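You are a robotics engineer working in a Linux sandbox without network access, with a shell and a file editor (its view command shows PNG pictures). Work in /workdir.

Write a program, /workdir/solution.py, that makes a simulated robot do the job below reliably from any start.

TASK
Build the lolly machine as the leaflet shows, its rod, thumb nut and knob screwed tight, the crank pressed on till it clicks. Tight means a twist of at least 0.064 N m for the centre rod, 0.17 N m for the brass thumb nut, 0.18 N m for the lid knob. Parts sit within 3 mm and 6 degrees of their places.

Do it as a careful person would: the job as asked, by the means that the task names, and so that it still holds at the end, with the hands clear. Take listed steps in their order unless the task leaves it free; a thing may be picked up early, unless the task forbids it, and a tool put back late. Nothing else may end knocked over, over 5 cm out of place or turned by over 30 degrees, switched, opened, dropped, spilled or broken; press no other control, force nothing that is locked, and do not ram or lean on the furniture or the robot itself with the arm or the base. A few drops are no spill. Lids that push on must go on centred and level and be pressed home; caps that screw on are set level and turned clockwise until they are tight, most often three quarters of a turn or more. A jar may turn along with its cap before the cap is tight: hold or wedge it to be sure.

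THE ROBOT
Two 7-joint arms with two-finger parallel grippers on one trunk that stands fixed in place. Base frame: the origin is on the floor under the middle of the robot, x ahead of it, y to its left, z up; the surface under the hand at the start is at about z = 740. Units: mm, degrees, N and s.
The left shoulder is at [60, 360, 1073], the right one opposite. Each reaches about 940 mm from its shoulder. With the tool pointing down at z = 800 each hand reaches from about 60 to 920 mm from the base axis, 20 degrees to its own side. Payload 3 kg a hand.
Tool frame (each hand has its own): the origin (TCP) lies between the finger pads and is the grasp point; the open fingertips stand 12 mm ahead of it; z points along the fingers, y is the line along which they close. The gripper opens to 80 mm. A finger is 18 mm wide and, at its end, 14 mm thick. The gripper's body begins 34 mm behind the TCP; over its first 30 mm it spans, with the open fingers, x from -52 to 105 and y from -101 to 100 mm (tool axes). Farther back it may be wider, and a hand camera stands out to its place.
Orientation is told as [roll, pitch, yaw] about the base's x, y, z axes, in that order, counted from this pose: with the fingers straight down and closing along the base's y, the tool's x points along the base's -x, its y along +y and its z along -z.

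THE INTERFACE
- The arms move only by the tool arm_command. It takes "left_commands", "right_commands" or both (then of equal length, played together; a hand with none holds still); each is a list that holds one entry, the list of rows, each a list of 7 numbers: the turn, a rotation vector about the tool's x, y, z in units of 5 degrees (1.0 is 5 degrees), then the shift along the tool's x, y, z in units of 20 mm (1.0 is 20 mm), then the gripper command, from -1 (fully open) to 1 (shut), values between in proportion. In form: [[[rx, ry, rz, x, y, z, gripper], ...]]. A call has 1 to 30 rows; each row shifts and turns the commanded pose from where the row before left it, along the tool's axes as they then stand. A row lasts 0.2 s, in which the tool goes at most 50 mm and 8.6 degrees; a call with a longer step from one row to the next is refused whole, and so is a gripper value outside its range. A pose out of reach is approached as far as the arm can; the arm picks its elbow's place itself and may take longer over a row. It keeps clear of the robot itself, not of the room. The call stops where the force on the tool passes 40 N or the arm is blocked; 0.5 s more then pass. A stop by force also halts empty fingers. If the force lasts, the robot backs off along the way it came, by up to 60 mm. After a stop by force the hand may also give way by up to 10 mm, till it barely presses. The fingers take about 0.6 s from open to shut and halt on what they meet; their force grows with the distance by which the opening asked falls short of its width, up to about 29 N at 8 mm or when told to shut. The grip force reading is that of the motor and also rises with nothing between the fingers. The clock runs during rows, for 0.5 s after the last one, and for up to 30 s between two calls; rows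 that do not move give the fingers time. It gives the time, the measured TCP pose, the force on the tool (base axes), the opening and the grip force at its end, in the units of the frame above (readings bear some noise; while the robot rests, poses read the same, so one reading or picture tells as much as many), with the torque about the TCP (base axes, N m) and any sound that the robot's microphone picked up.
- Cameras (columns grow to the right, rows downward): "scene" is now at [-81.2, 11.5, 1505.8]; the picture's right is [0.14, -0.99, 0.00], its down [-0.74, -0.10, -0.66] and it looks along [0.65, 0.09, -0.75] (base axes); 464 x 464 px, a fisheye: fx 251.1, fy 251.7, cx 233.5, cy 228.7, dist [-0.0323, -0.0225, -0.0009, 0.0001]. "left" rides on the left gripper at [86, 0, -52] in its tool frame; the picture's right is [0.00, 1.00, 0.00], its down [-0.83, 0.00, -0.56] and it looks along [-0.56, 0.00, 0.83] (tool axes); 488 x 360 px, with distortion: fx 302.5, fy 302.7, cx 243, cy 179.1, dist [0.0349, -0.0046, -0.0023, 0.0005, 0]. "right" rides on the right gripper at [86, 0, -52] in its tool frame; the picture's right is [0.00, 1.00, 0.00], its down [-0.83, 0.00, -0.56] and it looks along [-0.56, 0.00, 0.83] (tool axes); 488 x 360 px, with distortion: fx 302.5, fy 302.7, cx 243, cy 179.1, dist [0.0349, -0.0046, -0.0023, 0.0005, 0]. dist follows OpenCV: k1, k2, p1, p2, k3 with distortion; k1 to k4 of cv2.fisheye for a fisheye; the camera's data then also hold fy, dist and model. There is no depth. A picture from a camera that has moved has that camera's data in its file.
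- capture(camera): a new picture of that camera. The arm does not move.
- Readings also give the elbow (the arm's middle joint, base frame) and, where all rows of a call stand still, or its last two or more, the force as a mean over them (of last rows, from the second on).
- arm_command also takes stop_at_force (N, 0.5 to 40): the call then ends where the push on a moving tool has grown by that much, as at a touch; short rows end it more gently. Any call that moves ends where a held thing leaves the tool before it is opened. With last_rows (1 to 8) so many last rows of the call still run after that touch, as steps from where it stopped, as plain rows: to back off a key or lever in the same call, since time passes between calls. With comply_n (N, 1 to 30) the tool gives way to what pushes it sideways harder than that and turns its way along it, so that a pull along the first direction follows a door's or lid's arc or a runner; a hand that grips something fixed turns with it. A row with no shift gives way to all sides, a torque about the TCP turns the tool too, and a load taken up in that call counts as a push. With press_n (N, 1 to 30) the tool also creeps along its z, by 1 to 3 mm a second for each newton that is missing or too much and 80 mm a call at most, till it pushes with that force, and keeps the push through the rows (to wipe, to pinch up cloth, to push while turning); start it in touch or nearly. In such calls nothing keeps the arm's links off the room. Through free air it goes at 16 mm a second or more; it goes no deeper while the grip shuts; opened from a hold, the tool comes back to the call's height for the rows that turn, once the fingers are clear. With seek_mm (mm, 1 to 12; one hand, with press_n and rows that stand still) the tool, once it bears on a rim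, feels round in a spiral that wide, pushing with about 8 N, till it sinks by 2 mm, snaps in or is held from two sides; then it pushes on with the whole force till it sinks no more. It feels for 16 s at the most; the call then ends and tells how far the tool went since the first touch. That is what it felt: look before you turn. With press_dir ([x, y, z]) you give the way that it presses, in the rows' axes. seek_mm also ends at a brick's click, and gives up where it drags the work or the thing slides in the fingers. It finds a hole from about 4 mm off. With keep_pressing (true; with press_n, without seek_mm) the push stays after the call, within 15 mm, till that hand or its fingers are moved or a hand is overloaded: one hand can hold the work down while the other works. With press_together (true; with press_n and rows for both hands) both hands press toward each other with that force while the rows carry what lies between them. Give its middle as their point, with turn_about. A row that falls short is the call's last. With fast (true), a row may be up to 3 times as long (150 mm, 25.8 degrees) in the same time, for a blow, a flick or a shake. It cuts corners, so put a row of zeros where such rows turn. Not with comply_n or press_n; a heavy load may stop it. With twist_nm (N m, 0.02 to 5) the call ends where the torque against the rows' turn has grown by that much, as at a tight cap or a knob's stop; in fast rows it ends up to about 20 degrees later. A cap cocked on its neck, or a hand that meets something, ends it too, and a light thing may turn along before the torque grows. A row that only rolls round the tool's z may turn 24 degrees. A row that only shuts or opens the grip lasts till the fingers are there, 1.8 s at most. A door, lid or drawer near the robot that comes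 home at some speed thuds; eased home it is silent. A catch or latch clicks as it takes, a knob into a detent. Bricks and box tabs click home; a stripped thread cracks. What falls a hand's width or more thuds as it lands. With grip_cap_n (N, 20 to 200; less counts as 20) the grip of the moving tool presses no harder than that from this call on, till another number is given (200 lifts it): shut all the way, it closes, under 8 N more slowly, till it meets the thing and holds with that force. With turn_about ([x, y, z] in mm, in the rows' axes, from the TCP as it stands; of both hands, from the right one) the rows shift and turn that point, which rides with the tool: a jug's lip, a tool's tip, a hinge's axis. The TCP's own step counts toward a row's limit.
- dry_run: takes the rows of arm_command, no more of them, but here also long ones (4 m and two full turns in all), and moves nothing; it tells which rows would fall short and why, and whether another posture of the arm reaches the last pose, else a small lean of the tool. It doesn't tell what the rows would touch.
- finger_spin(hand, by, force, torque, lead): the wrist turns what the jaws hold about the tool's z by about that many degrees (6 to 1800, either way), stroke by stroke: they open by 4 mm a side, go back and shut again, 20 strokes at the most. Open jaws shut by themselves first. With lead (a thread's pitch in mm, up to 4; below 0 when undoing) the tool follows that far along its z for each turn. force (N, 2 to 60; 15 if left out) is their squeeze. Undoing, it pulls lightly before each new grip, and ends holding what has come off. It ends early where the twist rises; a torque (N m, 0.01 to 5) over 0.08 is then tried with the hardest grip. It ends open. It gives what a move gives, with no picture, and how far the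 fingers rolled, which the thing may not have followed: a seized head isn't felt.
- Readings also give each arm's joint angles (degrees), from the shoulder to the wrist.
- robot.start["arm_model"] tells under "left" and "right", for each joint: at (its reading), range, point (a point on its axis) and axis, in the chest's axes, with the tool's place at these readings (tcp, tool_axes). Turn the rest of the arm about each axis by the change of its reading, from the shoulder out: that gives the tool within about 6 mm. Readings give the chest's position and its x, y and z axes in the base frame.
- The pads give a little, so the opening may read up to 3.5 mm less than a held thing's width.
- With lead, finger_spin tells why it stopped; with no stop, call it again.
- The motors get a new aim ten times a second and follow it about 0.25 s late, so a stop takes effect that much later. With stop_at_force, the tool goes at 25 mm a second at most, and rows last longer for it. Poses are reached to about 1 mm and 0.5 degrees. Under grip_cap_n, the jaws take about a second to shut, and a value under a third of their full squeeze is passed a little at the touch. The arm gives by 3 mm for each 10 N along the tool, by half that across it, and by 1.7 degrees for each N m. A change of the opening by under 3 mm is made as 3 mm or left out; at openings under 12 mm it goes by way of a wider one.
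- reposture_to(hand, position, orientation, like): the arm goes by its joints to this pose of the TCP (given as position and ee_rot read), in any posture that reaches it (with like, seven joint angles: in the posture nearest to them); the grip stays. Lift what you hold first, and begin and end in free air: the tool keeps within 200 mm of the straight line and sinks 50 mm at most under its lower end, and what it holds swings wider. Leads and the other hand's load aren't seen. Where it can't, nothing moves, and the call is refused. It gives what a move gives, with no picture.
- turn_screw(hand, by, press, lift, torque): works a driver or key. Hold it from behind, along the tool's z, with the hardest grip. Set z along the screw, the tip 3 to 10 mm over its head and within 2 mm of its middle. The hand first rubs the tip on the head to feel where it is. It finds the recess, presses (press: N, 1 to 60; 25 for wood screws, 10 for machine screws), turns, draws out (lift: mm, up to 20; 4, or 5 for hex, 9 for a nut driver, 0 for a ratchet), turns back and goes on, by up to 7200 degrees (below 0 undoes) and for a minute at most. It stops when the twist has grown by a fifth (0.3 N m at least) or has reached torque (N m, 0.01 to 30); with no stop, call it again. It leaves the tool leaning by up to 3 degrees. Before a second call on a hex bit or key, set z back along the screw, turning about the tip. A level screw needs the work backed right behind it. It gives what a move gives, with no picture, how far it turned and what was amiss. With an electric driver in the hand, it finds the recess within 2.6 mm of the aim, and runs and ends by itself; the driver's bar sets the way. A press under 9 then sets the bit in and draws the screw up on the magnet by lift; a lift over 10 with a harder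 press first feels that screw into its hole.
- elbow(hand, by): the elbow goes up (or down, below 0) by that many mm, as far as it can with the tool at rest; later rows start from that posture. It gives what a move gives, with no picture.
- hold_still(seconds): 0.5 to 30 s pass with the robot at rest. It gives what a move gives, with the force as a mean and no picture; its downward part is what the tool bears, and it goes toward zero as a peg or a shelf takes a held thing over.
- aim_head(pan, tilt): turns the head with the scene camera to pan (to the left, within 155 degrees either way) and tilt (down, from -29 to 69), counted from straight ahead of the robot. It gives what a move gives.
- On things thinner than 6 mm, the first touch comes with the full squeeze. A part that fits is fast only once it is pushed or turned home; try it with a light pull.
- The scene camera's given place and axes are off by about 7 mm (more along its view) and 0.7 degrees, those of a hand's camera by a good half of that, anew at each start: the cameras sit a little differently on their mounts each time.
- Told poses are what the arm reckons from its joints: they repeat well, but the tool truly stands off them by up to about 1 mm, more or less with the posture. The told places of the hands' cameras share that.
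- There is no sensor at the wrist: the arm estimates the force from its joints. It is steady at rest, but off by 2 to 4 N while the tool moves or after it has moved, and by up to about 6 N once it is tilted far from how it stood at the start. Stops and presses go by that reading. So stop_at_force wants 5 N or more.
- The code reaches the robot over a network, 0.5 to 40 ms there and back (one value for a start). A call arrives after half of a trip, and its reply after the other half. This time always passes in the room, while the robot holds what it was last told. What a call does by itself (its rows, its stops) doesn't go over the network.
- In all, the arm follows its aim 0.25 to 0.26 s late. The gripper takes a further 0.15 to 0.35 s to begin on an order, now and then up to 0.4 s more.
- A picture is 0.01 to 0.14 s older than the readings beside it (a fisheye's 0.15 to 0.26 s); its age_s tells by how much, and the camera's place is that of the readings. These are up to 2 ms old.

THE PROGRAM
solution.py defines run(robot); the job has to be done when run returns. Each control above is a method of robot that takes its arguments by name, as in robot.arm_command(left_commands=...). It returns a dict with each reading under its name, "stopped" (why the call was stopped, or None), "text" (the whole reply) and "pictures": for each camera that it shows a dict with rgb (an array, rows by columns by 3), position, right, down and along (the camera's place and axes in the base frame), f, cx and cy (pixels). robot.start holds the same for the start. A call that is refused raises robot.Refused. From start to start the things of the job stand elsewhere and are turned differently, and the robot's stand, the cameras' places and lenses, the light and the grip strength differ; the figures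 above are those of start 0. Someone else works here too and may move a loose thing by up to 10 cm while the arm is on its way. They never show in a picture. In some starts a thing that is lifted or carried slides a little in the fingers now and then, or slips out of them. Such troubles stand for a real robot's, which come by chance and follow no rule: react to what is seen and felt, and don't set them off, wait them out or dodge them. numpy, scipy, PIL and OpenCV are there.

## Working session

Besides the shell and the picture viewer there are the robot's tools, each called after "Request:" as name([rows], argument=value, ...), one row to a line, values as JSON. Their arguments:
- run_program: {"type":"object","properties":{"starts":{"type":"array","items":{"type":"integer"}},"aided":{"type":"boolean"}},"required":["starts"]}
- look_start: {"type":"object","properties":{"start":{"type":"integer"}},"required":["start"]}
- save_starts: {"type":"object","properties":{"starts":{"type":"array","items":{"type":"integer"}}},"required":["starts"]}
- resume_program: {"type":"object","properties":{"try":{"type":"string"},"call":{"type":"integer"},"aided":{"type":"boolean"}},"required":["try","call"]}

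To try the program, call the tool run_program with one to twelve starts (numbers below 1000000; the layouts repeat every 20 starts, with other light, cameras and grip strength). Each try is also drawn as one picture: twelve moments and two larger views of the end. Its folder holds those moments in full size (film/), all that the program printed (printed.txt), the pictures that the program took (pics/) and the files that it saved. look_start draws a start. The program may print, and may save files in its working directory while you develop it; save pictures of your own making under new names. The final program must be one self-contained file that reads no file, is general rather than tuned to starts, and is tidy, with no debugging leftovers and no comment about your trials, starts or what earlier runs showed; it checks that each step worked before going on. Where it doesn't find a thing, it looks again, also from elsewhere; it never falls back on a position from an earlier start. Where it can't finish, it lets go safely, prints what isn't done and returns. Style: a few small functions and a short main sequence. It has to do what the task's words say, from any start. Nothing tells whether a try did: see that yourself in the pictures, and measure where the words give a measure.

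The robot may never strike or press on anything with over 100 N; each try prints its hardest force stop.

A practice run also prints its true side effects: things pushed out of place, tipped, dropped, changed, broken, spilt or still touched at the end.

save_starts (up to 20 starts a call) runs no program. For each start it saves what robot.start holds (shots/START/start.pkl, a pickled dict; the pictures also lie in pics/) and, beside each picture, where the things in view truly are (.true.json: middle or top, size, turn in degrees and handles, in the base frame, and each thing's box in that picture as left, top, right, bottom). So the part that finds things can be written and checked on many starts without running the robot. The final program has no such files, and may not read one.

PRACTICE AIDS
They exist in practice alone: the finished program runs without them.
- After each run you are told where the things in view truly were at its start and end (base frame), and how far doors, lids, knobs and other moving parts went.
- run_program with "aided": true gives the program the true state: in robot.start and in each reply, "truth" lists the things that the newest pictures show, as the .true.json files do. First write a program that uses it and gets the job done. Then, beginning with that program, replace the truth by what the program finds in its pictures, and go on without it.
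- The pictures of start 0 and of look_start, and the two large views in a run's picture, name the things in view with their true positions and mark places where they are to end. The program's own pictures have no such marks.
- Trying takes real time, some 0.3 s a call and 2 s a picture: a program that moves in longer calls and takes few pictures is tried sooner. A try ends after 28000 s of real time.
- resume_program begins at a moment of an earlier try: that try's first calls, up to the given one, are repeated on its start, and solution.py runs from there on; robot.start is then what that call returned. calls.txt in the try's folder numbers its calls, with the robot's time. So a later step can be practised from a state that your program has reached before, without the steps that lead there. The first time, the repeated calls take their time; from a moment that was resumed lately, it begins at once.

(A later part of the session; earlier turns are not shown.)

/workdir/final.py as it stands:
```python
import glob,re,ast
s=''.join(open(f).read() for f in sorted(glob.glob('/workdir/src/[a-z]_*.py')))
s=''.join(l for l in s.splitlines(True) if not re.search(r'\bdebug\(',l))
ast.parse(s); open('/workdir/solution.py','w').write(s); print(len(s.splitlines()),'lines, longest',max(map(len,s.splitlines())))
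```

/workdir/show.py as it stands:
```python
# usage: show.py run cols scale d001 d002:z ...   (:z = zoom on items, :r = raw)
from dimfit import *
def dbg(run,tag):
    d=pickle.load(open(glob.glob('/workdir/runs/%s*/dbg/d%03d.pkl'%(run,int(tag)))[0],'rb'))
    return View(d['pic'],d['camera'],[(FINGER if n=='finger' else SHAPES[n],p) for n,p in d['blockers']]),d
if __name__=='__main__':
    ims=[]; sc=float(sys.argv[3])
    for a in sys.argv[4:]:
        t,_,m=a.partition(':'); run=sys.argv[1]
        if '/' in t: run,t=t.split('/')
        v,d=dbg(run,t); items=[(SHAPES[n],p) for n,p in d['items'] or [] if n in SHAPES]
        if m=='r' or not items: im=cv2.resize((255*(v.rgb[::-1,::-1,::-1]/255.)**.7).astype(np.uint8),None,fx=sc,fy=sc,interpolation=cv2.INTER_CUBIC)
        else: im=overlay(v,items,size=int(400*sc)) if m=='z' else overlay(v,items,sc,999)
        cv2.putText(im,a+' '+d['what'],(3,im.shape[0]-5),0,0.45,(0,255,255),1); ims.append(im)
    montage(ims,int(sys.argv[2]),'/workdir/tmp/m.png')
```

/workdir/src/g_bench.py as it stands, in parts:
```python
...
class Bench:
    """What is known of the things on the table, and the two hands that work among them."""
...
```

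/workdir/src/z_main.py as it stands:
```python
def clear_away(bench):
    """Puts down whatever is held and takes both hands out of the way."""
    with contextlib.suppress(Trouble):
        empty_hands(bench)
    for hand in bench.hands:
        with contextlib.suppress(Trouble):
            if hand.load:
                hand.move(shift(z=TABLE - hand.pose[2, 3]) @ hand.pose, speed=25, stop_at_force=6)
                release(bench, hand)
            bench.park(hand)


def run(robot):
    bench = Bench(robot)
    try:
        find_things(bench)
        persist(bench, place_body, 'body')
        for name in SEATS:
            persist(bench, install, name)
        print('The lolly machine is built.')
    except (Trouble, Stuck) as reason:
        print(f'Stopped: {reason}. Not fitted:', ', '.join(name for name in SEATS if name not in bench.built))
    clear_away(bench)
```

Request:
run_program(starts=[111,112,113,114,115,116,117,118,119,102], aided=true)

```text
start 111: the program ran to its end; ended at 1027 s after 646 calls; force stops 1, the hardest at 40 N; side effects: none; picture: runs/038_start111/film.png
truly, at the start (base frame, mm): lolly machine body middle [698.0, 364.0, 798.0], turned 151.0 degrees; catch dish middle [498.0, 113.0, 749.0], turned -43.0 degrees; chute plate middle [568.0, 297.0, 752.0], turned -98.0 degrees; coin mechanism middle [488.0, 294.0, 771.0], turned -95.0 degrees; feed bowl middle [700.0, 134.0, 757.0], turned 13.0 degrees; portion rotor middle [758.0, -109.0, 750.0], turned -163.0 degrees; rotor guard middle [419.0, 286.0, 749.0], turned -80.0 degrees; globe seat middle [658.0, -71.0, 748.0], turned 112.0 degrees; clear globe middle [814.0, -253.0, 790.0], turned 109.0 degrees; globe top plate middle [548.0, -193.0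, 749.0], turned 116.0 degrees; domed lid middle [665.0, -230.0, 756.0], turned -49.0 degrees; centre rod middle [489.0, 208.0, 838.0], turned -95.0 degrees; brass thumb nut middle [679.0, 13.0, 747.0], turned 37.0 degrees; lid knob middle [386.0, -158.0, 751.0], turned 8.0 degrees; timber parts holder middle [497.0, 303.0, 757.0], turned -95.0 degrees
truly, at the end (base frame, mm): lolly machine body middle [591.0, 111.0, 798.0], turned 0.0 degrees; rotor guard middle [419.0, 286.0, 749.0], turned -80.0 degrees; timber parts holder middle [496.0, 303.0, 757.0], turned -94.0 degrees

start 112: the program ran to its end; ended at 633 s after 446 calls; force stops 0; side effects: none; picture: runs/038_start112/film.png
truly, at the start (base frame, mm): lolly machine body middle [583.0, 88.0, 798.0], turned -96.0 degrees; catch dish middle [573.0, 252.0, 749.0], turned 5.0 degrees; chute plate middle [436.0, 75.0, 752.0], turned -126.0 degrees; coin mechanism middle [372.0, 276.0, 771.0], turned -90.0 degrees; feed bowl middle [654.0, 264.0, 757.0], turned -23.0 degrees; portion rotor middle [658.0, -47.0, 750.0], turned 62.0 degrees; rotor guard middle [618.0, 397.0, 749.0], turned -72.0 degrees; globe seat middle [597.0, -344.0, 748.0], turned -151.0 degrees; clear globe middle [499.0, -153.0, 790.0], turned 166.0 degrees; globe top plate middle [812.0, -188.0, 749.0], turned -63.0 degrees; domed lid middle [785.0, -33.0, 756.0], turned 110.0 degrees; crank handle middle [658.0, 188.0, 748.0], turned -3.0 degrees; centre rod middle [380.0, 191.0, 838.0], turned -90.0 degrees; timber parts holder middle [381.0, 286.0, 757.0], turned -90.0 degrees
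truly, at the end (base frame, mm): lolly machine body middle [593.0, 99.0, 798.0], turned -150.0 degrees; catch dish middle [563.0, 150.0, 757.0], turned -27.0 degrees; chute plate middle [575.0, 129.0, 780.0], turned -150.0 degrees; coin mechanism middle [589.0, 282.0, 751.0], turned -121.0 degrees; feed bowl middle [659.0, 265.0, 757.0], turned -23.0 degrees; rotor guard middle [618.0, 397.0, 749.0], turned -72.0 degrees; globe seat middle [597.0, -344.0, 748.0], turned -151.0 degrees; crank handle middle [658.0, 188.0, 748.0], turned -3.0 degrees; lolly machine leaflet middle [898.0, 337.0, 873.0], turned -81.0 degrees

start 113: the program ran to its end; ended at 1312 s after 699 calls; force stops 0; side effects: none; picture: runs/038_start113/film.png
truly, at the start (base frame, mm): lolly machine body middle [547.0, 131.0, 798.0], turned -2.0 degrees; catch dish middle [423.0, -107.0, 749.0], turned 97.0 degrees; chute plate middle [386.0, 418.0, 752.0], turned 96.0 degrees; coin mechanism middle [402.0, 232.0, 771.0], turned -80.0 degrees; feed bowl middle [557.0, 410.0, 757.0], turned 148.0 degrees; portion rotor middle [691.0, 154.0, 750.0], turned -88.0 degrees; rotor guard middle [663.0, 434.0, 749.0], turned 179.0 degrees; globe seat middle [382.0, 36.0, 748.0], turned -148.0 degrees; clear globe middle [670.0, -297.0, 790.0], turned -75.0 degrees; globe top plate middle [571.0, -127.0, 749.0], turned -151.0 degrees; domed lid middle [712.0, 4.0, 756.0], turned -106.0 degrees; crank handle middle [655.0, 291.0, 748.0], turned -13.0 degrees; centre rod middle [425.0, 149.0, 838.0], turned -80.0 degrees; brass thumb nut middle [576.0, -47.0, 747.0], turned 74.0 degrees; lid knob middle [675.0, -108.0, 751.0], turned 176.0 degrees; timber parts holder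 middle [409.0, 243.0, 757.0], turned -80.0 degrees
truly, at the end (base frame, mm): lolly machine body middle [550.0, 172.0, 798.0], turned 163.0 degrees; catch dish middle [567.0, 229.0, 757.0], turned 118.0 degrees; chute plate middle [561.0, 205.0, 780.0], turned 163.0 degrees; coin mechanism middle [560.0, 206.0, 817.0], turned 163.0 degrees; feed bowl middle [542.0, 146.0, 861.0], turned 55.0 degrees; portion rotor middle [543.0, 146.0, 859.0], turned 165.0 degrees; rotor guard middle [543.0, 146.0, 877.0], turned 88.0 degrees; globe seat middle [542.0, 146.0, 881.0], turned -42.0 degrees; clear globe middle [542.0, 146.0, 932.0], turned -2.0 degrees; domed lid middle [543.0, 146.0, 996.0], turned -167.0 degrees; crank handle middle [565.0, 221.0, 811.0], turned 163.0 degrees; centre rod middle [542.0, 146.0, 937.0], turned -77.0 degrees; lid knob middle [542.0, 146.0, 1023.0], turned -59.0 degrees

start 114: the program ran to its end; ended at 1423 s after 815 calls; force stops 0; side effects: none; picture: runs/038_start114/film.png
truly, at the start (base frame, mm): lolly machine body middle [515.0, -107.0, 798.0], turned 117.0 degrees; catch dish middle [577.0, 175.0, 749.0], turned 173.0 degrees; chute plate middle [568.0, 95.0, 752.0], turned -52.0 degrees; coin mechanism middle [393.0, 186.0, 771.0], turned -101.0 degrees; feed bowl middle [682.0, 269.0, 757.0], turned 153.0 degrees; portion rotor middle [700.0, 3.0, 750.0], turned -26.0 degrees; rotor guard middle [510.0, 309.0, 749.0], turned -130.0 degrees; globe seat middle [357.0, -434.0, 748.0], turned 49.0 degrees; clear globe middle [658.0, -480.0, 790.0], turned -166.0 degrees; globe top plate middle [477.0, -397.0, 749.0], turned 128.0 degrees; domed lid middle [626.0, -298.0, 756.0], turned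 77.0 degrees; crank handle middle [371.0, -153.0, 748.0], turned 4.0 degrees; centre rod middle [385.0, 101.0, 838.0], turned -101.0 degrees; brass thumb nut middle [681.0, -66.0, 747.0], turned -37.0 degrees; lid knob middle [367.0, -69.0, 751.0], turned -105.0 degrees; timber parts holder middle [403.0, 194.0, 757.0], turned -101.0 degrees
truly, at the end (base frame, mm): brass thumb nut middle [577.0, -117.0, 1000.0], turned 144.0 degrees

start 115: the program ran to its end; ended at 1671 s after 1141 calls; force stops 0; side effects: none; picture: runs/038_start115/film.png
truly, at the start (base frame, mm): lolly machine body middle [511.0, -135.0, 798.0], turned -86.0 degrees; catch dish middle [674.0, -48.0, 749.0], turned 155.0 degrees; chute plate middle [614.0, 80.0, 752.0], turned 12.0 degrees; coin mechanism middle [420.0, 197.0, 771.0], turned -104.0 degrees; feed bowl middle [705.0, 187.0, 757.0], turned 54.0 degrees; portion rotor middle [754.0, -158.0, 750.0], turned 61.0 degrees; rotor guard middle [553.0, 187.0, 749.0], turned -123.0 degrees; globe seat middle [384.0, 20.0, 748.0], turned -30.0 degrees; clear globe middle [498.0, -477.0, 790.0], turned 99.0 degrees; globe top plate middle [327.0, -444.0, 749.0], turned 149.0 degrees; domed lid middle [544.0, -349.0, 756.0], turned -30.0 degrees; crank handle middle [585.0, 19.0, 748.0], turned 50.0 degrees; centre rod middle [407.0, 113.0, 838.0], turned -104.0 degrees; lid knob middle [543.0, -255.0, 751.0], turned 34.0 degrees; timber parts holder middle [431.0, 205.0, 757.0], turned -104.0 degrees; lolly machine leaflet middle [905.0, 133.0, 873.0], turned -105.0 degrees
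truly, at the end (base frame, mm): clear globe middle [498.0, -477.0, 790.0], turned 99.0 degrees; globe top plate middle [327.0, -444.0, 749.0], turned 149.0 degrees; domed lid middle [544.0, -349.0, 756.0], turned -30.0 degrees; lolly machine leaflet middle [905.0, 133.0, 873.0], turned -105.0 degrees

start 116: the program ran to its end; ended at 1342 s after 787 calls; force stops 0; side effects: none; picture: runs/038_start116/film.png
truly, at the start (base frame, mm): lolly machine body middle [636.0, -106.0, 798.0], turned 93.0 degrees; catch dish middle [565.0, 58.0, 749.0], turned 53.0 degrees; chute plate middle [626.0, 202.0, 752.0], turned 162.0 degrees; coin mechanism middle [407.0, 157.0, 771.0], turned -77.0 degrees; feed bowl middle [508.0, 394.0, 757.0], turned 85.0 degrees; portion rotor middle [286.0, -28.0, 750.0], turned -33.0 degrees; rotor guard middle [608.0, 332.0, 749.0], turned 95.0 degrees; globe seat middle [383.0, -222.0, 748.0], turned -23.0 degrees; clear globe middle [742.0, -308.0, 790.0], turned -105.0 degrees; globe top plate middle [427.0, -350.0, 749.0], turned -139.0 degrees; domed lid middle [548.0, -250.0, 756.0], turned 158.0 degrees; centre rod middle [435.0, 76.0, 838.0], turned -77.0 degrees; brass thumb nut middle [483.0, -148.0, 747.0], turned 10.0 degrees; lid knob middle [453.0, -80.0, 751.0], turned -151.0 degrees; lolly machine leaflet middle [843.0, 173.0, 873.0], turned -92.0 degrees; timber parts holder middle [413.0, 169.0, 757.0], turned -77.0 degrees
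truly, at the end (base frame, mm): rotor guard middle [655.0, -93.0, 877.0], turned 49.0 degrees; globe seat middle [654.0, -94.0, 881.0], turned -6.0 degrees; clear globe middle [655.0, -94.0, 932.0], turned 121.0 degrees; globe top plate middle [655.0, -95.0, 984.0], turned 174.0 degrees; domed lid middle [655.0, -94.0, 996.0], turned 22.0 degrees; centre rod middle [655.0, -94.0, 937.0], turned 120.0 degrees

start 117: the program ran to its end; ended at 466 s after 359 calls; force stops 0; side effects: none; picture: runs/038_start117/film.png
truly, at the start (base frame, mm): lolly machine body middle [668.0, 20.0, 798.0], turned -161.0 degrees; catch dish middle [404.0, 51.0, 749.0], turned -12.0 degrees; chute plate middle [569.0, 368.0, 752.0], turned -74.0 degrees; coin mechanism middle [452.0, 303.0, 771.0], turned -93.0 degrees; feed bowl middle [581.0, 459.0, 757.0], turned 92.0 degrees; portion rotor middle [539.0, 212.0, 750.0], turned 95.0 degrees; rotor guard middle [740.0, 202.0, 749.0], turned 87.0 degrees; globe seat middle [796.0, -163.0, 748.0], turned 165.0 degrees; clear globe middle [660.0, -364.0, 790.0], turned -95.0 degrees; globe top plate middle [354.0, -170.0, 749.0], turned 33.0 degrees; domed lid middle [457.0, -227.0, 756.0], turned 24.0 degrees; crank handle middle [411.0, 519.0, 748.0], turned 119.0 degrees; centre rod middle [455.0, 218.0, 838.0], turned -93.0 degrees; lid knob middle [531.0, -7.0, 751.0], turned -26.0 degrees; timber parts holder middle [461.0, 313.0, 757.0], turned -93.0 degrees
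truly, at the end (base frame, mm): feed bowl middle [581.0, 459.0, 757.0], turned 92.0 degrees; clear globe middle [660.0, -364.0, 790.0], turned -95.0 degrees; crank handle middle [439.0, 536.0, 748.0], turned 127.0 degrees

start 118: the program ran to its end; ended at 1412 s after 796 calls; force stops 0; side effects: none; picture: runs/038_start118/film.png
truly, at the start (base frame, mm): lolly machine body middle [589.0, 87.0, 798.0], turned -90.0 degrees; catch dish middle [696.0, 479.0, 749.0], turned -59.0 degrees; chute plate middle [425.0, 155.0, 752.0], turned 14.0 degrees; coin mechanism middle [424.0, 360.0, 771.0], turned -91.0 degrees; feed bowl middle [552.0, 456.0, 757.0], turned 73.0 degrees; portion rotor middle [654.0, 203.0, 750.0], turned -149.0 degrees; rotor guard middle [687.0, 338.0, 749.0], turned -64.0 degrees; globe seat middle [572.0, -47.0, 748.0], turned 118.0 degrees; clear globe middle [709.0, -289.0, 790.0], turned 32.0 degrees; globe top plate middle [427.0, -244.0, 749.0], turned -66.0 degrees; domed lid middle [416.0, -91.0, 756.0], turned -83.0 degrees; crank handle middle [578.0, 253.0, 748.0], turned -145.0 degrees; centre rod middle [431.0, 274.0, 838.0], turned -91.0 degrees; brass thumb nut middle [367.0, 64.0, 747.0], turned -80.0 degrees; lid knob middle [555.0, -130.0, 751.0], turned -109.0 degrees; timber parts holder middle [433.0, 369.0, 757.0], turned -91.0 degrees
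truly, at the end (base frame, mm): lolly machine body middle [552.0, 90.0, 798.0], turned -92.0 degrees; catch dish middle [493.0, 92.0, 757.0], turned 29.0 degrees; chute plate middle [518.0, 91.0, 780.0], turned -92.0 degrees; coin mechanism middle [516.0, 92.0, 817.0], turned -92.0 degrees; feed bowl middle [579.0, 89.0, 861.0], turned 9.0 degrees; portion rotor middle [580.0, 90.0, 859.0], turned -1.0 degrees; rotor guard middle [580.0, 89.0, 877.0], turned 67.0 degrees; globe seat middle [580.0, 89.0, 881.0], turned 144.0 degrees; clear globe middle [579.0, 89.0, 932.0], turned 75.0 degrees; domed lid middle [579.0, 89.0, 996.0], turned -70.0 degrees; crank handle middle [501.0, 92.0, 811.0], turned -92.0 degrees; centre rod middle [579.0, 89.0, 937.0], turned -107.0 degrees; lid knob middle [579.0, 89.0, 1023.0], turned -22.0 degrees

start 119: the program ran to its end; ended at 1389 s after 770 calls; force stops 0; side effects: none; picture: runs/038_start119/film.png
truly, at the start (base frame, mm): lolly machine body middle [688.0, -52.0, 798.0], turned 85.0 degrees; catch dish middle [559.0, 367.0, 749.0], turned -28.0 degrees; chute plate middle [683.0, 225.0, 752.0], turned 66.0 degrees; coin mechanism middle [376.0, 200.0, 771.0], turned -64.0 degrees; feed bowl middle [375.0, 25.0, 757.0], turned -69.0 degrees; portion rotor middle [611.0, 100.0, 750.0], turned -32.0 degrees; rotor guard middle [507.0, 465.0, 749.0], turned -60.0 degrees; globe seat middle [483.0, -405.0, 748.0], turned -76.0 degrees; clear globe middle [584.0, -291.0, 790.0], turned -169.0 degrees; globe top plate middle [503.0, -72.0, 749.0], turned 76.0 degrees; domed lid middle [710.0, -387.0, 756.0], turned 130.0 degrees; crank handle middle [475.0, 45.0, 748.0], turned -103.0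 degrees; centre rod middle [420.0, 126.0, 838.0], turned -64.0 degrees; brass thumb nut middle [824.0, -149.0, 747.0], turned 114.0 degrees; lid knob middle [444.0, -235.0, 751.0], turned 124.0 degrees; timber parts holder middle [379.0, 212.0, 757.0], turned -64.0 degrees
truly, at the end (base frame, mm): lolly machine body middle [630.0, -6.0, 798.0], turned -77.0 degrees; feed bowl middle [657.0, 0.0, 861.0], turned -132.0 degrees; portion rotor middle [656.0, 0.0, 859.0], turned 101.0 degrees; rotor guard middle [656.0, 0.0, 877.0], turned 119.0 degrees; globe seat middle [657.0, -1.0, 881.0], turned 115.0 degrees; clear globe middle [656.0, 0.0, 932.0], turned 23.0 degrees; domed lid middle [656.0, 0.0, 996.0], turned -21.0 degrees; centre rod middle [656.0, 0.0, 937.0], turned 75.0 degrees; lid knob middle [656.0, 0.0, 1023.0], turned 110.0 degrees

start 102: the program ran to its end; ended at 664 s after 526 calls; force stops 0; side effects: lolly crank is still touched; picture: runs/038_start102/film.png
truly, at the start (base frame, mm): lolly machine body middle [647.0, -18.0, 798.0], turned -94.0 degrees; catch dish middle [795.0, -144.0, 749.0], turned -37.0 degrees; chute plate middle [447.0, -14.0, 752.0], turned -41.0 degrees; coin mechanism middle [496.0, 169.0, 771.0], turned -89.0 degrees; feed bowl middle [712.0, 156.0, 757.0], turned -131.0 degrees; portion rotor middle [670.0, 299.0, 750.0], turned -35.0 degrees; rotor guard middle [425.0, 176.0, 749.0], turned 3.0 degrees; globe seat middle [589.0, -395.0, 748.0], turned 45.0 degrees; clear globe middle [785.0, -305.0, 790.0], turned -35.0 degrees; globe top plate middle [721.0, -442.0, 749.0], turned 49.0 degrees; domed lid middle [668.0, -139.0, 756.0], turned 87.0 degrees; crank handle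 middle [602.0, 343.0, 748.0], turned 103.0 degrees; centre rod middle [506.0, 84.0, 838.0], turned -89.0 degrees; lid knob middle [569.0, -162.0, 751.0], turned -50.0 degrees; timber parts holder middle [505.0, 179.0, 757.0], turned -89.0 degrees
truly, at the end (base frame, mm): lolly machine body middle [745.0, -23.0, 798.0], turned -105.0 degrees; catch dish middle [688.0, -8.0, 757.0], turned -95.0 degrees; chute plate middle [711.0, -15.0, 780.0], turned -105.0 degrees; coin mechanism middle [710.0, -13.0, 817.0], turned -105.0 degrees; globe seat middle [589.0, -395.0, 748.0], turned 45.0 degrees; clear globe middle [785.0, -305.0, 790.0], turned -35.0 degrees; globe top plate middle [721.0, -442.0, 749.0], turned 49.0 degrees; domed lid middle [668.0, -139.0, 756.0], turned 87.0 degrees; crank handle middle [682.0, -7.0, 811.0], turned -105.0 degrees; lolly machine leaflet middle [983.0, 115.0, 873.0], turned -77.0 degrees
```

```bash
cd /workdir
./ev 038 "" 140
```

```text
== 038_start102
[67 92s] load body d004 [ 0.16  0.08 -0.35 -0.09  2.39  4.07] 0.24 0.72 5.3 SLID
[97 130s] TROUBLE the machine is not where it was  [0. 0. 0.]
[276 341s] TROUBLE the right hand finds no clear way  [0. 0. 0.]
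[313 391s] load crank d052 [ 4.91  0.07 -3.32 -0.19 -7.16  0.  ] 0.43 0.72 39.0 SLID
[322 403s] TROUBLE the right hand finds no clear way  [0. 0. 0.]
[367 463s] load crank d063 [ 1.16 -0.06 -0.51 -0.06  0.82 -0.  ] 0.43 0.69 39.0 SLID
[371 466s] TROUBLE the right hand finds no clear way  [0. 0. 0.]
[420 530s] TROUBLE the right hand finds no clear way  [0. 0. 0.]
[460 583s] load crank d082 [ 4.83  0.06 -3.18  0.06 -7.01 -0.09] 0.44 0.73 39.0 SLID
[469 595s] TROUBLE the right hand finds no clear way  [0. 0. 0.]
[518 659s] TROUBLE the right hand finds no clear way  [0. 0. 0.]
[519 659s] FAILED dev limit
[525 662s] TRUTH crank [ -0.38 -91.35  71.04] yaw -0.04 tilt 91 [63. 79.] @ 525
== 038_start111
[113 170s] not ready chute  True -7.61 [0.   0.28 0.96] None
[330 588s] TROUBLE something is in the way of the bowl  [0. 0. 0.]
[331 588s] NOW bowl [700.0, 134.0, 757.0] 13.0 0 @ 331
[349 619s]    > arm_command stopped in row 10 (left hand): the force on the tool passed its limit at 40 N (the readings are from after the s
[349 619s] TROUBLE the left hand was held up: stopped in row 10 (left hand): the force on the tool passed its limit at 40 N (the readings ar
[371 652s] TROUBLE something is in the way of the bowl  [0. 0. 0.]
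[372 652s] NOW bowl [700.0, 134.0, 757.0] 13.0 0 @ 372
[431 733s] TROUBLE the rotor is not where it was  [0. 0. 0.]
[432 733s] NOW rotor [841.0, -128.0, 750.0] -163.0 0 @ 432
[500 829s] TROUBLE the rotor is nowhere to be seen  [0. 0. 0.]
[501 829s] NOW rotor [841.0, -128.0, 750.0] -163.0 0 @ 501
[569 926s] TROUBLE the rotor is nowhere to be seen  [0. 0. 0.]
[570 926s] NOW rotor [841.0, -128.0, 750.0] -163.0 0 @ 570
[638 1022s] TROUBLE the rotor is nowhere to be seen  [0. 0. 0.]
[639 1022s] NOW rotor [841.0, -128.0, 750.0] -163.0 0 @ 639
[639 1022s] FAILED dev limit
[645 1025s] TRUTH rotor [ 248.08 -267.78   10.  ] yaw -163.59 tilt 0 [ 0. 20.] @ 645
== 038_start112
[79 124s] load body d007 [-0.16  0.12 -0.28 -0.34 -1.81 -4.53] 0.28 0.63 5.2 SLID
[187 250s] TROUBLE the coin slipped out of the fingers  [555.97 167.98 853.62]
[188 250s] NOW coin [583.0, 283.0, 751.0] -122.0 140 @ 188
[228 308s] not ready coin  False -99 [0.  0.8 0.6] ('left', np.float64(1.8050816112576467), np.float64(33.519866436667456))
[236 323s] TROUBLE something is in the way of the coin  [0. 0. 0.]
[237 323s] NOW coin [583.0, 283.0, 751.0] -122.0 140 @ 237
[277 379s] not ready coin  False -99 [0.  0.8 0.6] ('left', np.float64(1.8733602941822536), np.float64(33.35359656642621))
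[291 400s] TROUBLE the fingers missed the coin  [0. 0. 0.]
[292 400s] NOW coin [585.0, 283.0, 751.0] -123.0 140 @ 292
[332 456s] not ready coin  False -99 [0.  0.8 0.6] ('left', np.float64(0.5559527865435712), np.float64(18.571892926061608))
[343 474s] TROUBLE the fingers missed the coin  [0. 0. 0.]
[344 474s] NOW coin [587.0, 282.0, 751.0] -122.0 140 @ 344
[384 532s] not ready coin  False -99 [0.  0.8 0.6] ('left', np.float64(0.29151930863045195), np.float64(43.7860910058298))
[398 559s] TROUBLE the fingers missed the coin  [0. 0. 0.]
[399 559s] NOW coin [589.0, 282.0, 751.0] -121.0 140 @ 399
[439 615s] not ready coin  False -99 [0.  0.8 0.6] None
[439 615s] FAILED the coin lies so that no hand can take it
[445 630s] TRUTH coin [ -88.81 -189.1    11.  ] yaw 29.49 tilt 140 [-15.  37.] @ 445
== 038_start113
[79 129s] load body d007 [-0.02 -0.03  0.05  0.19  2.08 -5.27] 0.18 0.62 5.3 SLID
[698 1309s] DONE
== 038_start114
[81 130s] load body d007 [ 0.15  0.01 -1.04 -0.33  2.18  4.35] 0.41 0.66 5.3 SLID
[482 768s] load seat d076 [ 0.03 -0.06  0.41  6.33 -7.41 10.33] 0.2 0.35 2.2 SLID
[488 777s] load seat d077 [ 0.28 -0.3  -1.15 -5.12  4.5  -3.84] 0.39 0.62 2.2 SLID
[587 893s] not ready nut  True -62.0 [0. 0. 1.] ('left', np.float64(21.34604074341587), np.float64(55.13687160625582))
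[687 1179s] TROUBLE the nut is not fast in its place  [0. 0. 0.]
[688 1179s] NOW nut [577.0, -117.0, 1000.0] 144.0 0 @ 688
[712 1208s] TROUBLE the lid slipped out of the fingers  [ 626.97 -298.09  844.31]
[713 1208s] NOW lid [634.0, -300.0, 756.0] 83.0 0 @ 713
[814 1421s] DONE
== 038_start115
[204 258s] load crank d028 [ 6.3  -0.05 -4.48  0.18 -3.48 -0.01] 0.42 0.74 39.1 SLID
[469 730s] TROUBLE the seat is not fast in its place  [0. 0. 0.]
[470 730s] NOW seat [542.0, -131.0, 881.0] -68.0 0 @ 470
[584 899s] TROUBLE the seat is nowhere to be seen  [0. 0. 0.]
[585 899s] NOW seat [542.0, -131.0, 881.0] -68.0 0 @ 585
[703 1071s] TROUBLE the seat is nowhere to be seen  [0. 0. 0.]
[704 1071s] NOW seat [542.0, -131.0, 881.0] -68.0 0 @ 704
[804 1208s] TROUBLE the seat is nowhere to be seen  [0. 0. 0.]
[805 1208s] NOW seat [542.0, -131.0, 881.0] -68.0 0 @ 805
[905 1345s] TROUBLE the seat is nowhere to be seen  [0. 0. 0.]
[906 1345s] NOW seat [542.0, -131.0, 881.0] -68.0 0 @ 906
[1023 1512s] TROUBLE the seat is nowhere to be seen  [0. 0. 0.]
[1024 1512s] NOW seat [542.0, -131.0, 881.0] -68.0 0 @ 1024
[1133 1665s] TROUBLE the seat is nowhere to be seen  [0. 0. 0.]
[1134 1665s] NOW seat [542.0, -131.0, 881.0] -68.0 0 @ 1134
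[1134 1665s] FAILED dev limit
[1140 1668s] TRUTH seat [ -2.52   0.06 141.21] yaw 18.04 tilt 0 [133. 149.] @ 1140
== 038_start116
[79 105s] load body d007 [ 0.2   0.03 -0.51 -0.37  2.28  4.35] 0.34 0.6 5.3 SLID
[157 188s] load chute d021 [-0.83  0.05 -1.82 -0.2  -4.48  0.37] 0.31 0.66 49.4 SLID
[717 1169s]    > arm_command heard: thud | stopped in row 6 (right hand): the held thing left the tool; the commanded pose is now the measur
[717 1169s] TROUBLE the knob slipped out of the fingers  [476.56 -77.06 928.73]
[718 1169s] NOW knob [470.0, -77.0, 751.0] 174.0 0 @ 718
[786 1340s] DONE
== 038_start117
[193 228s] TROUBLE the crank slipped out of the fingers  [401.75 513.85 770.21]
[194 228s] NOW crank [439.0, 536.0, 748.0] 127.0 104 @ 194
[210 250s] not ready crank  False -99 [0. 1. 0.] ('left', np.float64(7.894726728336977), np.float64(17.065465051221757))
[217 262s] TROUBLE the crank is not where it was  [0. 0. 0.]
[218 262s] NOW crank [439.0, 536.0, 748.0] 127.0 104 @ 218
[234 285s] not ready crank  False -99 [0. 1. 0.] ('left', np.float64(7.8166313887815875), np.float64(17.065465051221757))
[248 305s] TROUBLE the fingers missed the crank  [0. 0. 0.]
[249 305s] NOW crank [439.0, 536.0, 748.0] 127.0 104 @ 249
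[265 329s] not ready crank  False -99 [0. 1. 0.] ('left', np.float64(1.915200413118356), np.float64(17.065465051221757))
[272 342s] TROUBLE the crank is not where it was  [0. 0. 0.]
[273 342s] NOW crank [439.0, 536.0, 748.0] 127.0 104 @ 273
[289 366s] not ready crank  False -99 [0. 1. 0.] ('left', np.float64(1.8591043423228513), np.float64(17.065465051221757))
[296 379s] TROUBLE the crank is not where it was  [0. 0. 0.]
[297 379s] NOW crank [439.0, 536.0, 748.0] 127.0 104 @ 297
[313 403s] not ready crank  False -99 [0. 1. 0.] ('left', np.float64(1.8348695633151237), np.float64(17.065465051221757))
[320 416s] TROUBLE the crank is not where it was  [0. 0. 0.]
[321 416s] NOW crank [439.0, 536.0, 748.0] 127.0 104 @ 321
[337 442s] not ready crank  False -99 [0. 1. 0.] ('left', np.float64(1.8325027863614878), np.float64(17.065465051221757))
[351 462s] TROUBLE the fingers missed the crank  [0. 0. 0.]
[352 462s] NOW crank [439.0, 536.0, 748.0] 127.0 104 @ 352
[352 462s] FAILED dev limit
[358 464s] TRUTH crank [  57.97 -589.36    8.04] yaw -71.27 tilt 104 [-3. 18.] @ 358
== 038_start118
[87 109s] TROUBLE the machine is not where it was  [0. 0. 0.]
[262 318s]    > arm_command the left wrist leant on something, up to 12 N | stopped in row 3 (left hand): the arm was blocked (hand on somet
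[262 318s] TROUBLE something is in the way of the crank  [0. 0. 0.]
[263 318s] NOW crank [578.0, 253.0, 748.0] -145.0 104 @ 263
[795 1410s] DONE
== 038_start119
[64 117s] load body d004 [-0.18 -0.19 -1.06  0.42 -1.92  4.35] 0.34 0.64 5.4 SLID
[109 172s] not ready chute  True -21.0 [0.   0.28 0.96] ('left', np.float64(22.86509140291446), np.float64(42.61559920311652))
[226 297s] not ready crank  True -9.69 [0.   0.24 0.97] ('right', np.float64(28.260243541378046), np.float64(33.724978834524585))
[294 379s] load crank d046 [0.74 0.11 0.57 0.22 3.   0.03] 0.41 0.69 39.2 SLID
[769 1386s] DONE
```

```bash
cd /workdir && ./lr 038_start102 58 112 150; echo ...; ./lr 038_start102 235 277 150 | grep -v push; echo; ./lr 038_start118 58 88; ./lr 038_start118 252 264 250
```

```text
[60 87s] gripped body  5.3 6 [2.1 1.7 1. ]
[62 88s] load body d003 [ 0.07  0.04  0.04  0.01 -0.05  0.05] 0.58 0.63 5.3 
[67 92s] load body d004 [ 0.16  0.08 -0.35 -0.09  2.39  4.07] 0.24 0.72 5.3 SLID
[69 95s] set down body  [-1.15  0.53  0.24  0.07  0.07  0.17] [-0.1  1.3 -0.7]
[75 104s] machine  d005 [-0.52 -0.09  0.65] 0.7
[75 104s] TRUTH body [ -0.79 -27.09  58.  ] yaw 0.35 tilt 0 [  0. 117.] @ 75
[76 105s] plan dish  right 11.93 22.34 0
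[80 110s] measure dish d006 [1.89 0.24 0.01 0.   0.   0.  ] 0.65 0.65 []
[83 113s] measure dish d007 [-0.   -0.03 -0.02  0.    0.    0.  ] 0.6 0.56 []
[89 119s] gripped dish  39.9 42 [3.  2.  1.3]
[91 120s] load dish d008 [-0.   -0.35  0.04 -0.12 -0.55 -0.02] 0.55 0.69 39.9 
[94 128s] fed dish  [-0.06  1.47 34.93] [4.6 0.5 1.7] 0
[97 130s] load dish d009 [-0.01 -0.03  0.01  0.05 -0.19  0.  ] 0.6 0.7 39.9 
[97 130s] machine  d010 [ 0.54  0.13 -0.07] 0.08
[97 130s] TROUBLE the machine is not where it was  [0. 0. 0.]
[102 137s] load dish d011 [-0.    0.08  0.01 -0.17 -0.18  0.01] 0.68 0.69 39.9 
[104 140s]    > arm_command stopped in row 6 (right hand): TOUCH
[104 140s] set down dish  [ 1.    0.1  -0.03  0.21  0.03 -0.  ] [ 1.4  0.6 -0.8]
[110 148s] machine  d012 [ 0.53  1.13 -0.72] 0.08
...
[248 307s] slotted coin  [ 0.09 -0.26 13.02] [-0.3  0.4  0.1]
[254 314s] machine  d038 [ 0.25  3.04 -0.53] 0.65
[254 314s] inspect coin d039 [-0.01  0.   -1.67  0.1  -0.11  0.  ] 0.66
[254 314s] TRUTH body [ -1.09 -26.22  58.04] yaw 0.2 tilt 0 [  0. 117.] @ 254
[254 314s] TRUTH coin [ -1.56 -62.61  77.04] yaw 0.2 tilt 92 [ 53. 100.] @ 254
[255 315s] plan crank  left 12.5 9.33 0
[259 322s] measure crank d040 [ 0.34  0.61 -0.16  0.    0.34  1.36] 0.65 0.63 []
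[262 325s] measure crank d041 [-0.21 -0.07 -0.01  0.   -0.01 -0.04] 0.59 0.44 []
[265 329s] gripped crank  39.2 40 [-0.3  0.   0.2]
[267 329s] load crank d042 [-0.13 -0.02 -0.03 -0.06  0.11  0.17] 0.45 0.61 39.2 
[272 338s] load crank d043 [ 0.01 -0.09  0.09  0.35  0.31 -0.31] 0.65 0.71 39.2 
[272 338s] machine  d044 [-0.24  0.08  0.2 ] 0.6
[276 341s] brace   9.05 [  6.04  53.    83.88 -37.94  20.   -82.29]
[276 341s] tight travel right  4
[276 341s] TROUBLE the right hand finds no clear way  [0. 0. 0.]

[60 76s] search knob d004 1.18
[68 84s] closer knob d005 1.32
[68 84s] closer knob d006 1.32
[74 95s] search globe d007 0.99
[82 102s] closer globe d008 1.19
[82 102s] closer globe d009 1.19
[83 103s] site   [616.04  85.94] -90.12 [616.04  85.94] -90.12 12.23
[87 109s] machine  d010 [ 0.83 -2.13  0.25] 0.09
[87 109s] TROUBLE the machine is not where it was  [0. 0. 0.]
[256 308s] machine  d039 [-0.34  0.07 -0.46] 0.68
[256 308s] inspect coin d040 [-0.01 -0.   -1.23  0.09 -0.08  0.  ] 0.6
[256 308s] TRUTH body [  0.06 -27.2   58.  ] yaw -0.24 tilt 0 [  0. 117.] @ 256
[256 308s] TRUTH coin [ -0.46 -63.21  77.  ] yaw -0.24 tilt 92 [ 53. 100.] @ 256
[257 309s] plan crank  left 8.74 16.83 1
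[261 317s] measure crank d041 [-0.67  0.33 -0.09 -0.    0.01  0.05] 0.4 0.41 []
[262 318s]    > arm_command the left wrist leant on something, up to 12 N | stopped in row 3 (left hand): the arm was blocked (hand on something outside); the commanded pose is now the measured one
[262 318s] TROUBLE something is in the way of the crank  [0. 0. 0.]
[263 318s] NOW crank [578.0, 253.0, 748.0] -145.0 104 @ 263
[264 324s]    > arm_command the left wrist leant on something, up to 4 N
```

```bash
cd /workdir && ./lr 038_start111 320 372 330 | grep -v "stops so far: 1, the hardest at 40 N$"; ./lr 038_start111 431 500 | grep -v "stops so far"
```

```text
[324 577s] machine  d046 [-0.63  0.57  0.69] 0.58
[324 577s] inspect rod d047 [ 0.01 -0.   -0.32  0.14  0.25 -0.  ] 0.69
[324 577s] TRUTH body [  1.2  -26.83  58.  ] yaw -0.28 tilt 0 [  0. 117.] @ 324
[324 577s] TRUTH rod [  0.33   0.18 197.  ] yaw -98.28 tilt 0 [105. 289.] @ 324
[325 579s] plan bowl  left 10.91 66.49 1
[329 587s] measure bowl d048 [ 0.46 -0.14  0.04  0.    0.    0.  ] 0.69 0.69 []
[330 588s]    > arm_command stopped in row 2 (left hand): TOUCH
[330 588s] TROUBLE something is in the way of the bowl  [0. 0. 0.]
[331 588s] NOW bowl [700.0, 134.0, 757.0] 13.0 0 @ 331
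[335 593s] machine  d049 [ 0.92 -0.32  0.26] 0.64
[339 598s] search bowl d050 1.51
[347 613s] closer bowl d051 1.35
[347 613s] closer bowl d052 1.35
[347 613s] plan bowl  left 2.0 66.57 1
[349 619s]    > arm_command stopped in row 10 (left hand): the force on the tool passed its limit at 40 N (the readings are from after the stop); the commanded pose is now the measured one
[349 619s] TROUBLE the left hand was held up: stopped in row 10 (left hand): the force on the tool passed its limit at 40 N (the readings are from after the stop); the commanded pose is now the measured one  [0. 0. 0.]
[354 625s] machine  d053 [-0.07  0.12 -0.05] 0.65
[358 630s] search bowl d054 1.48
[366 644s] closer bowl d055 1.38
[366 644s] closer bowl d056 1.38
[366 644s] plan bowl  left 2.0 66.57 1
[370 651s] measure bowl d057 [-0.32  0.1   0.02  0.    0.    0.  ] 0.69 0.68 []
[371 652s]    > arm_command stopped in row 2 (left hand): TOUCH
[371 652s] TROUBLE something is in the way of the bowl  [0. 0. 0.]
[372 652s] NOW bowl [700.0, 134.0, 757.0] 13.0 0 @ 372
[431 733s] measure rotor d070 [-0.   -0.    0.03  0.    0.   -0.  ] 0.49 0.01 ['rotor']
[431 733s] TROUBLE the rotor is not where it was  [0. 0. 0.]
[432 733s] NOW rotor [841.0, -128.0, 750.0] -163.0 0 @ 432
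[436 739s] machine  d071 [ 0.2  -0.02  0.04] 0.59
[442 751s] search rotor d072 1.64
[446 754s] search rotor d073 1.61
[450 758s] search rotor d074 0
[456 771s] search rotor d075 0
[462 781s] search rotor d076 0
[468 790s] search rotor d077 0
[474 798s] search rotor d078 0
[478 802s] search rotor d079 0
[482 806s] search rotor d080 0
[486 811s] search rotor d081 0
[492 819s] search rotor d082 0
[496 823s] search rotor d083 0
[500 829s] search rotor d084 0
[500 829s] TROUBLE the rotor is nowhere to be seen  [0. 0. 0.]
```

```bash
cd /workdir && python3 show.py 038_start102 3 1 10 12 038_start118/10 038_start118/41 038_start111/48 038_start111/51; ls runs/038_start111/pics | grep scene; ls runs/038_start118/pics | grep scene;  ls runs/038_start102/pics | grep scene
```

```text
000_scene.json
000_scene.png
369_scene.json
369_scene.png
389_scene.json
389_scene.png
412_scene.json
412_scene.png
474_scene.json
474_scene.png
545_scene.json
545_scene.png
616_scene.json
616_scene.png
686_scene.json
686_scene.png
692_scene.json
692_scene.png
000_scene.json
000_scene.png
102_scene.json
102_scene.png
294_scene.json
294_scene.png
000_scene.json
000_scene.png
115_scene.json
115_scene.png
310_scene.json
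310_scene.png
359_scene.json
359_scene.png
410_scene.json
410_scene.png
461_scene.json
461_scene.png
512_scene.json
512_scene.png
562_scene.json
562_scene.png
568_scene.json
568_scene.png
```

View /workdir/tmp/m.png

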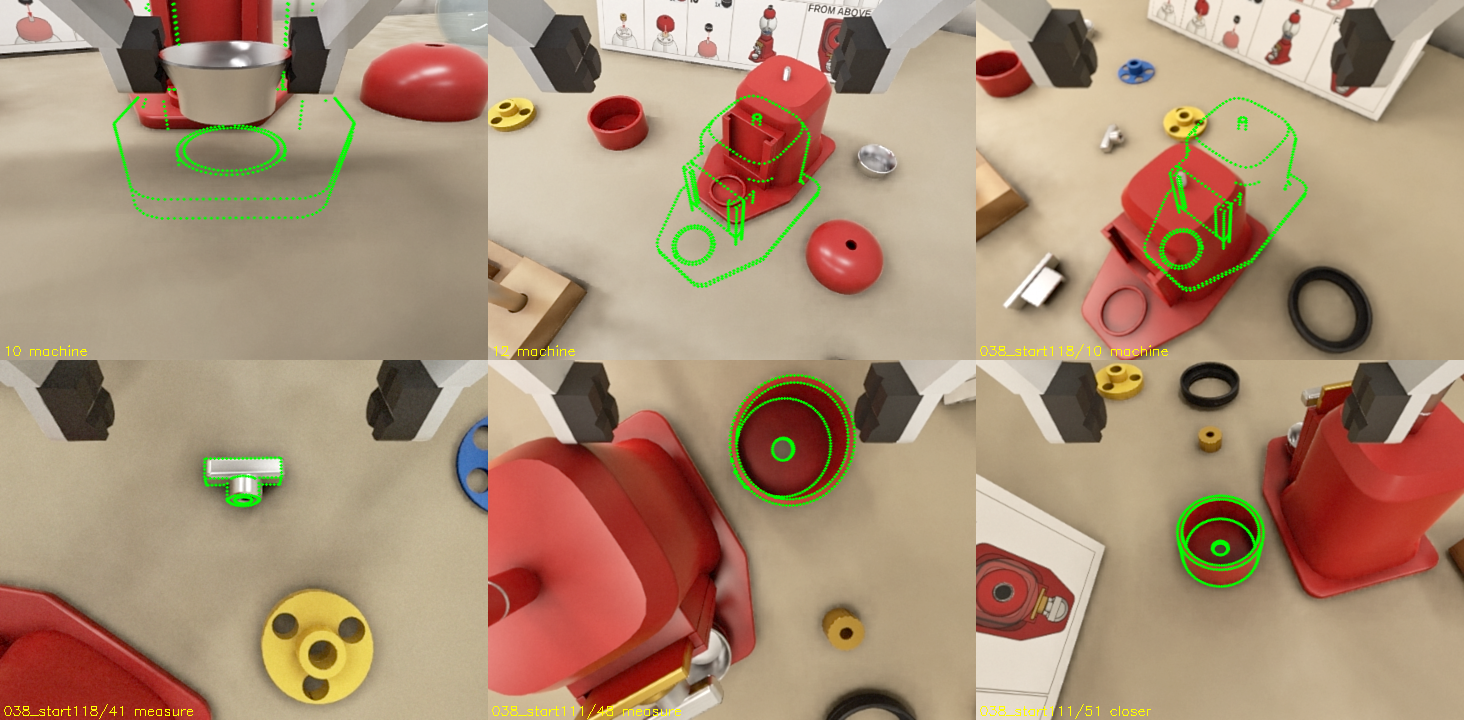

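```bash
cd /workdir && cat > scene.py <<'EOF'
import sys,glob,cv2,numpy as np
ims=[]
for a in sys.argv[1:]:
    r,n=a.split('/'); im=cv2.imread(glob.glob('/workdir/runs/%s*/pics/%s_scene.png'%(r,n))[0])[110:350,110:370]
    ims.append(cv2.resize(im,None,fx=2,fy=2,interpolation=cv2.INTER_CUBIC))
cv2.imwrite('/workdir/tmp/m.png',np.hstack(ims))
EOF
python3 scene.py 038_start111/369 038_start118/294 038_start102/310; grep -n -A0 "" runs/038_start111/calls.txt | sed -n '330,331p' | cut -c1-400; cat runs/038_start111/pics/369_scene.json | cut -c1-300
```

```text
330:330 587.7 s arm_command
331:331 587.7 s capture
{"position": [-85.5, 13.7, 1500.8], "right": [0.1716, -0.9852, 0.0], "down": [-0.7776, -0.1354, -0.614], "along": [0.6049, 0.1053, -0.7893], "f": 251.1, "cx": 233.5, "cy": 228.7, "fy": 251.7, "dist": [-0.0323, -0.0225, -0.0009, 0.0001], "model": "fisheye", "age_s": 0.184}
```

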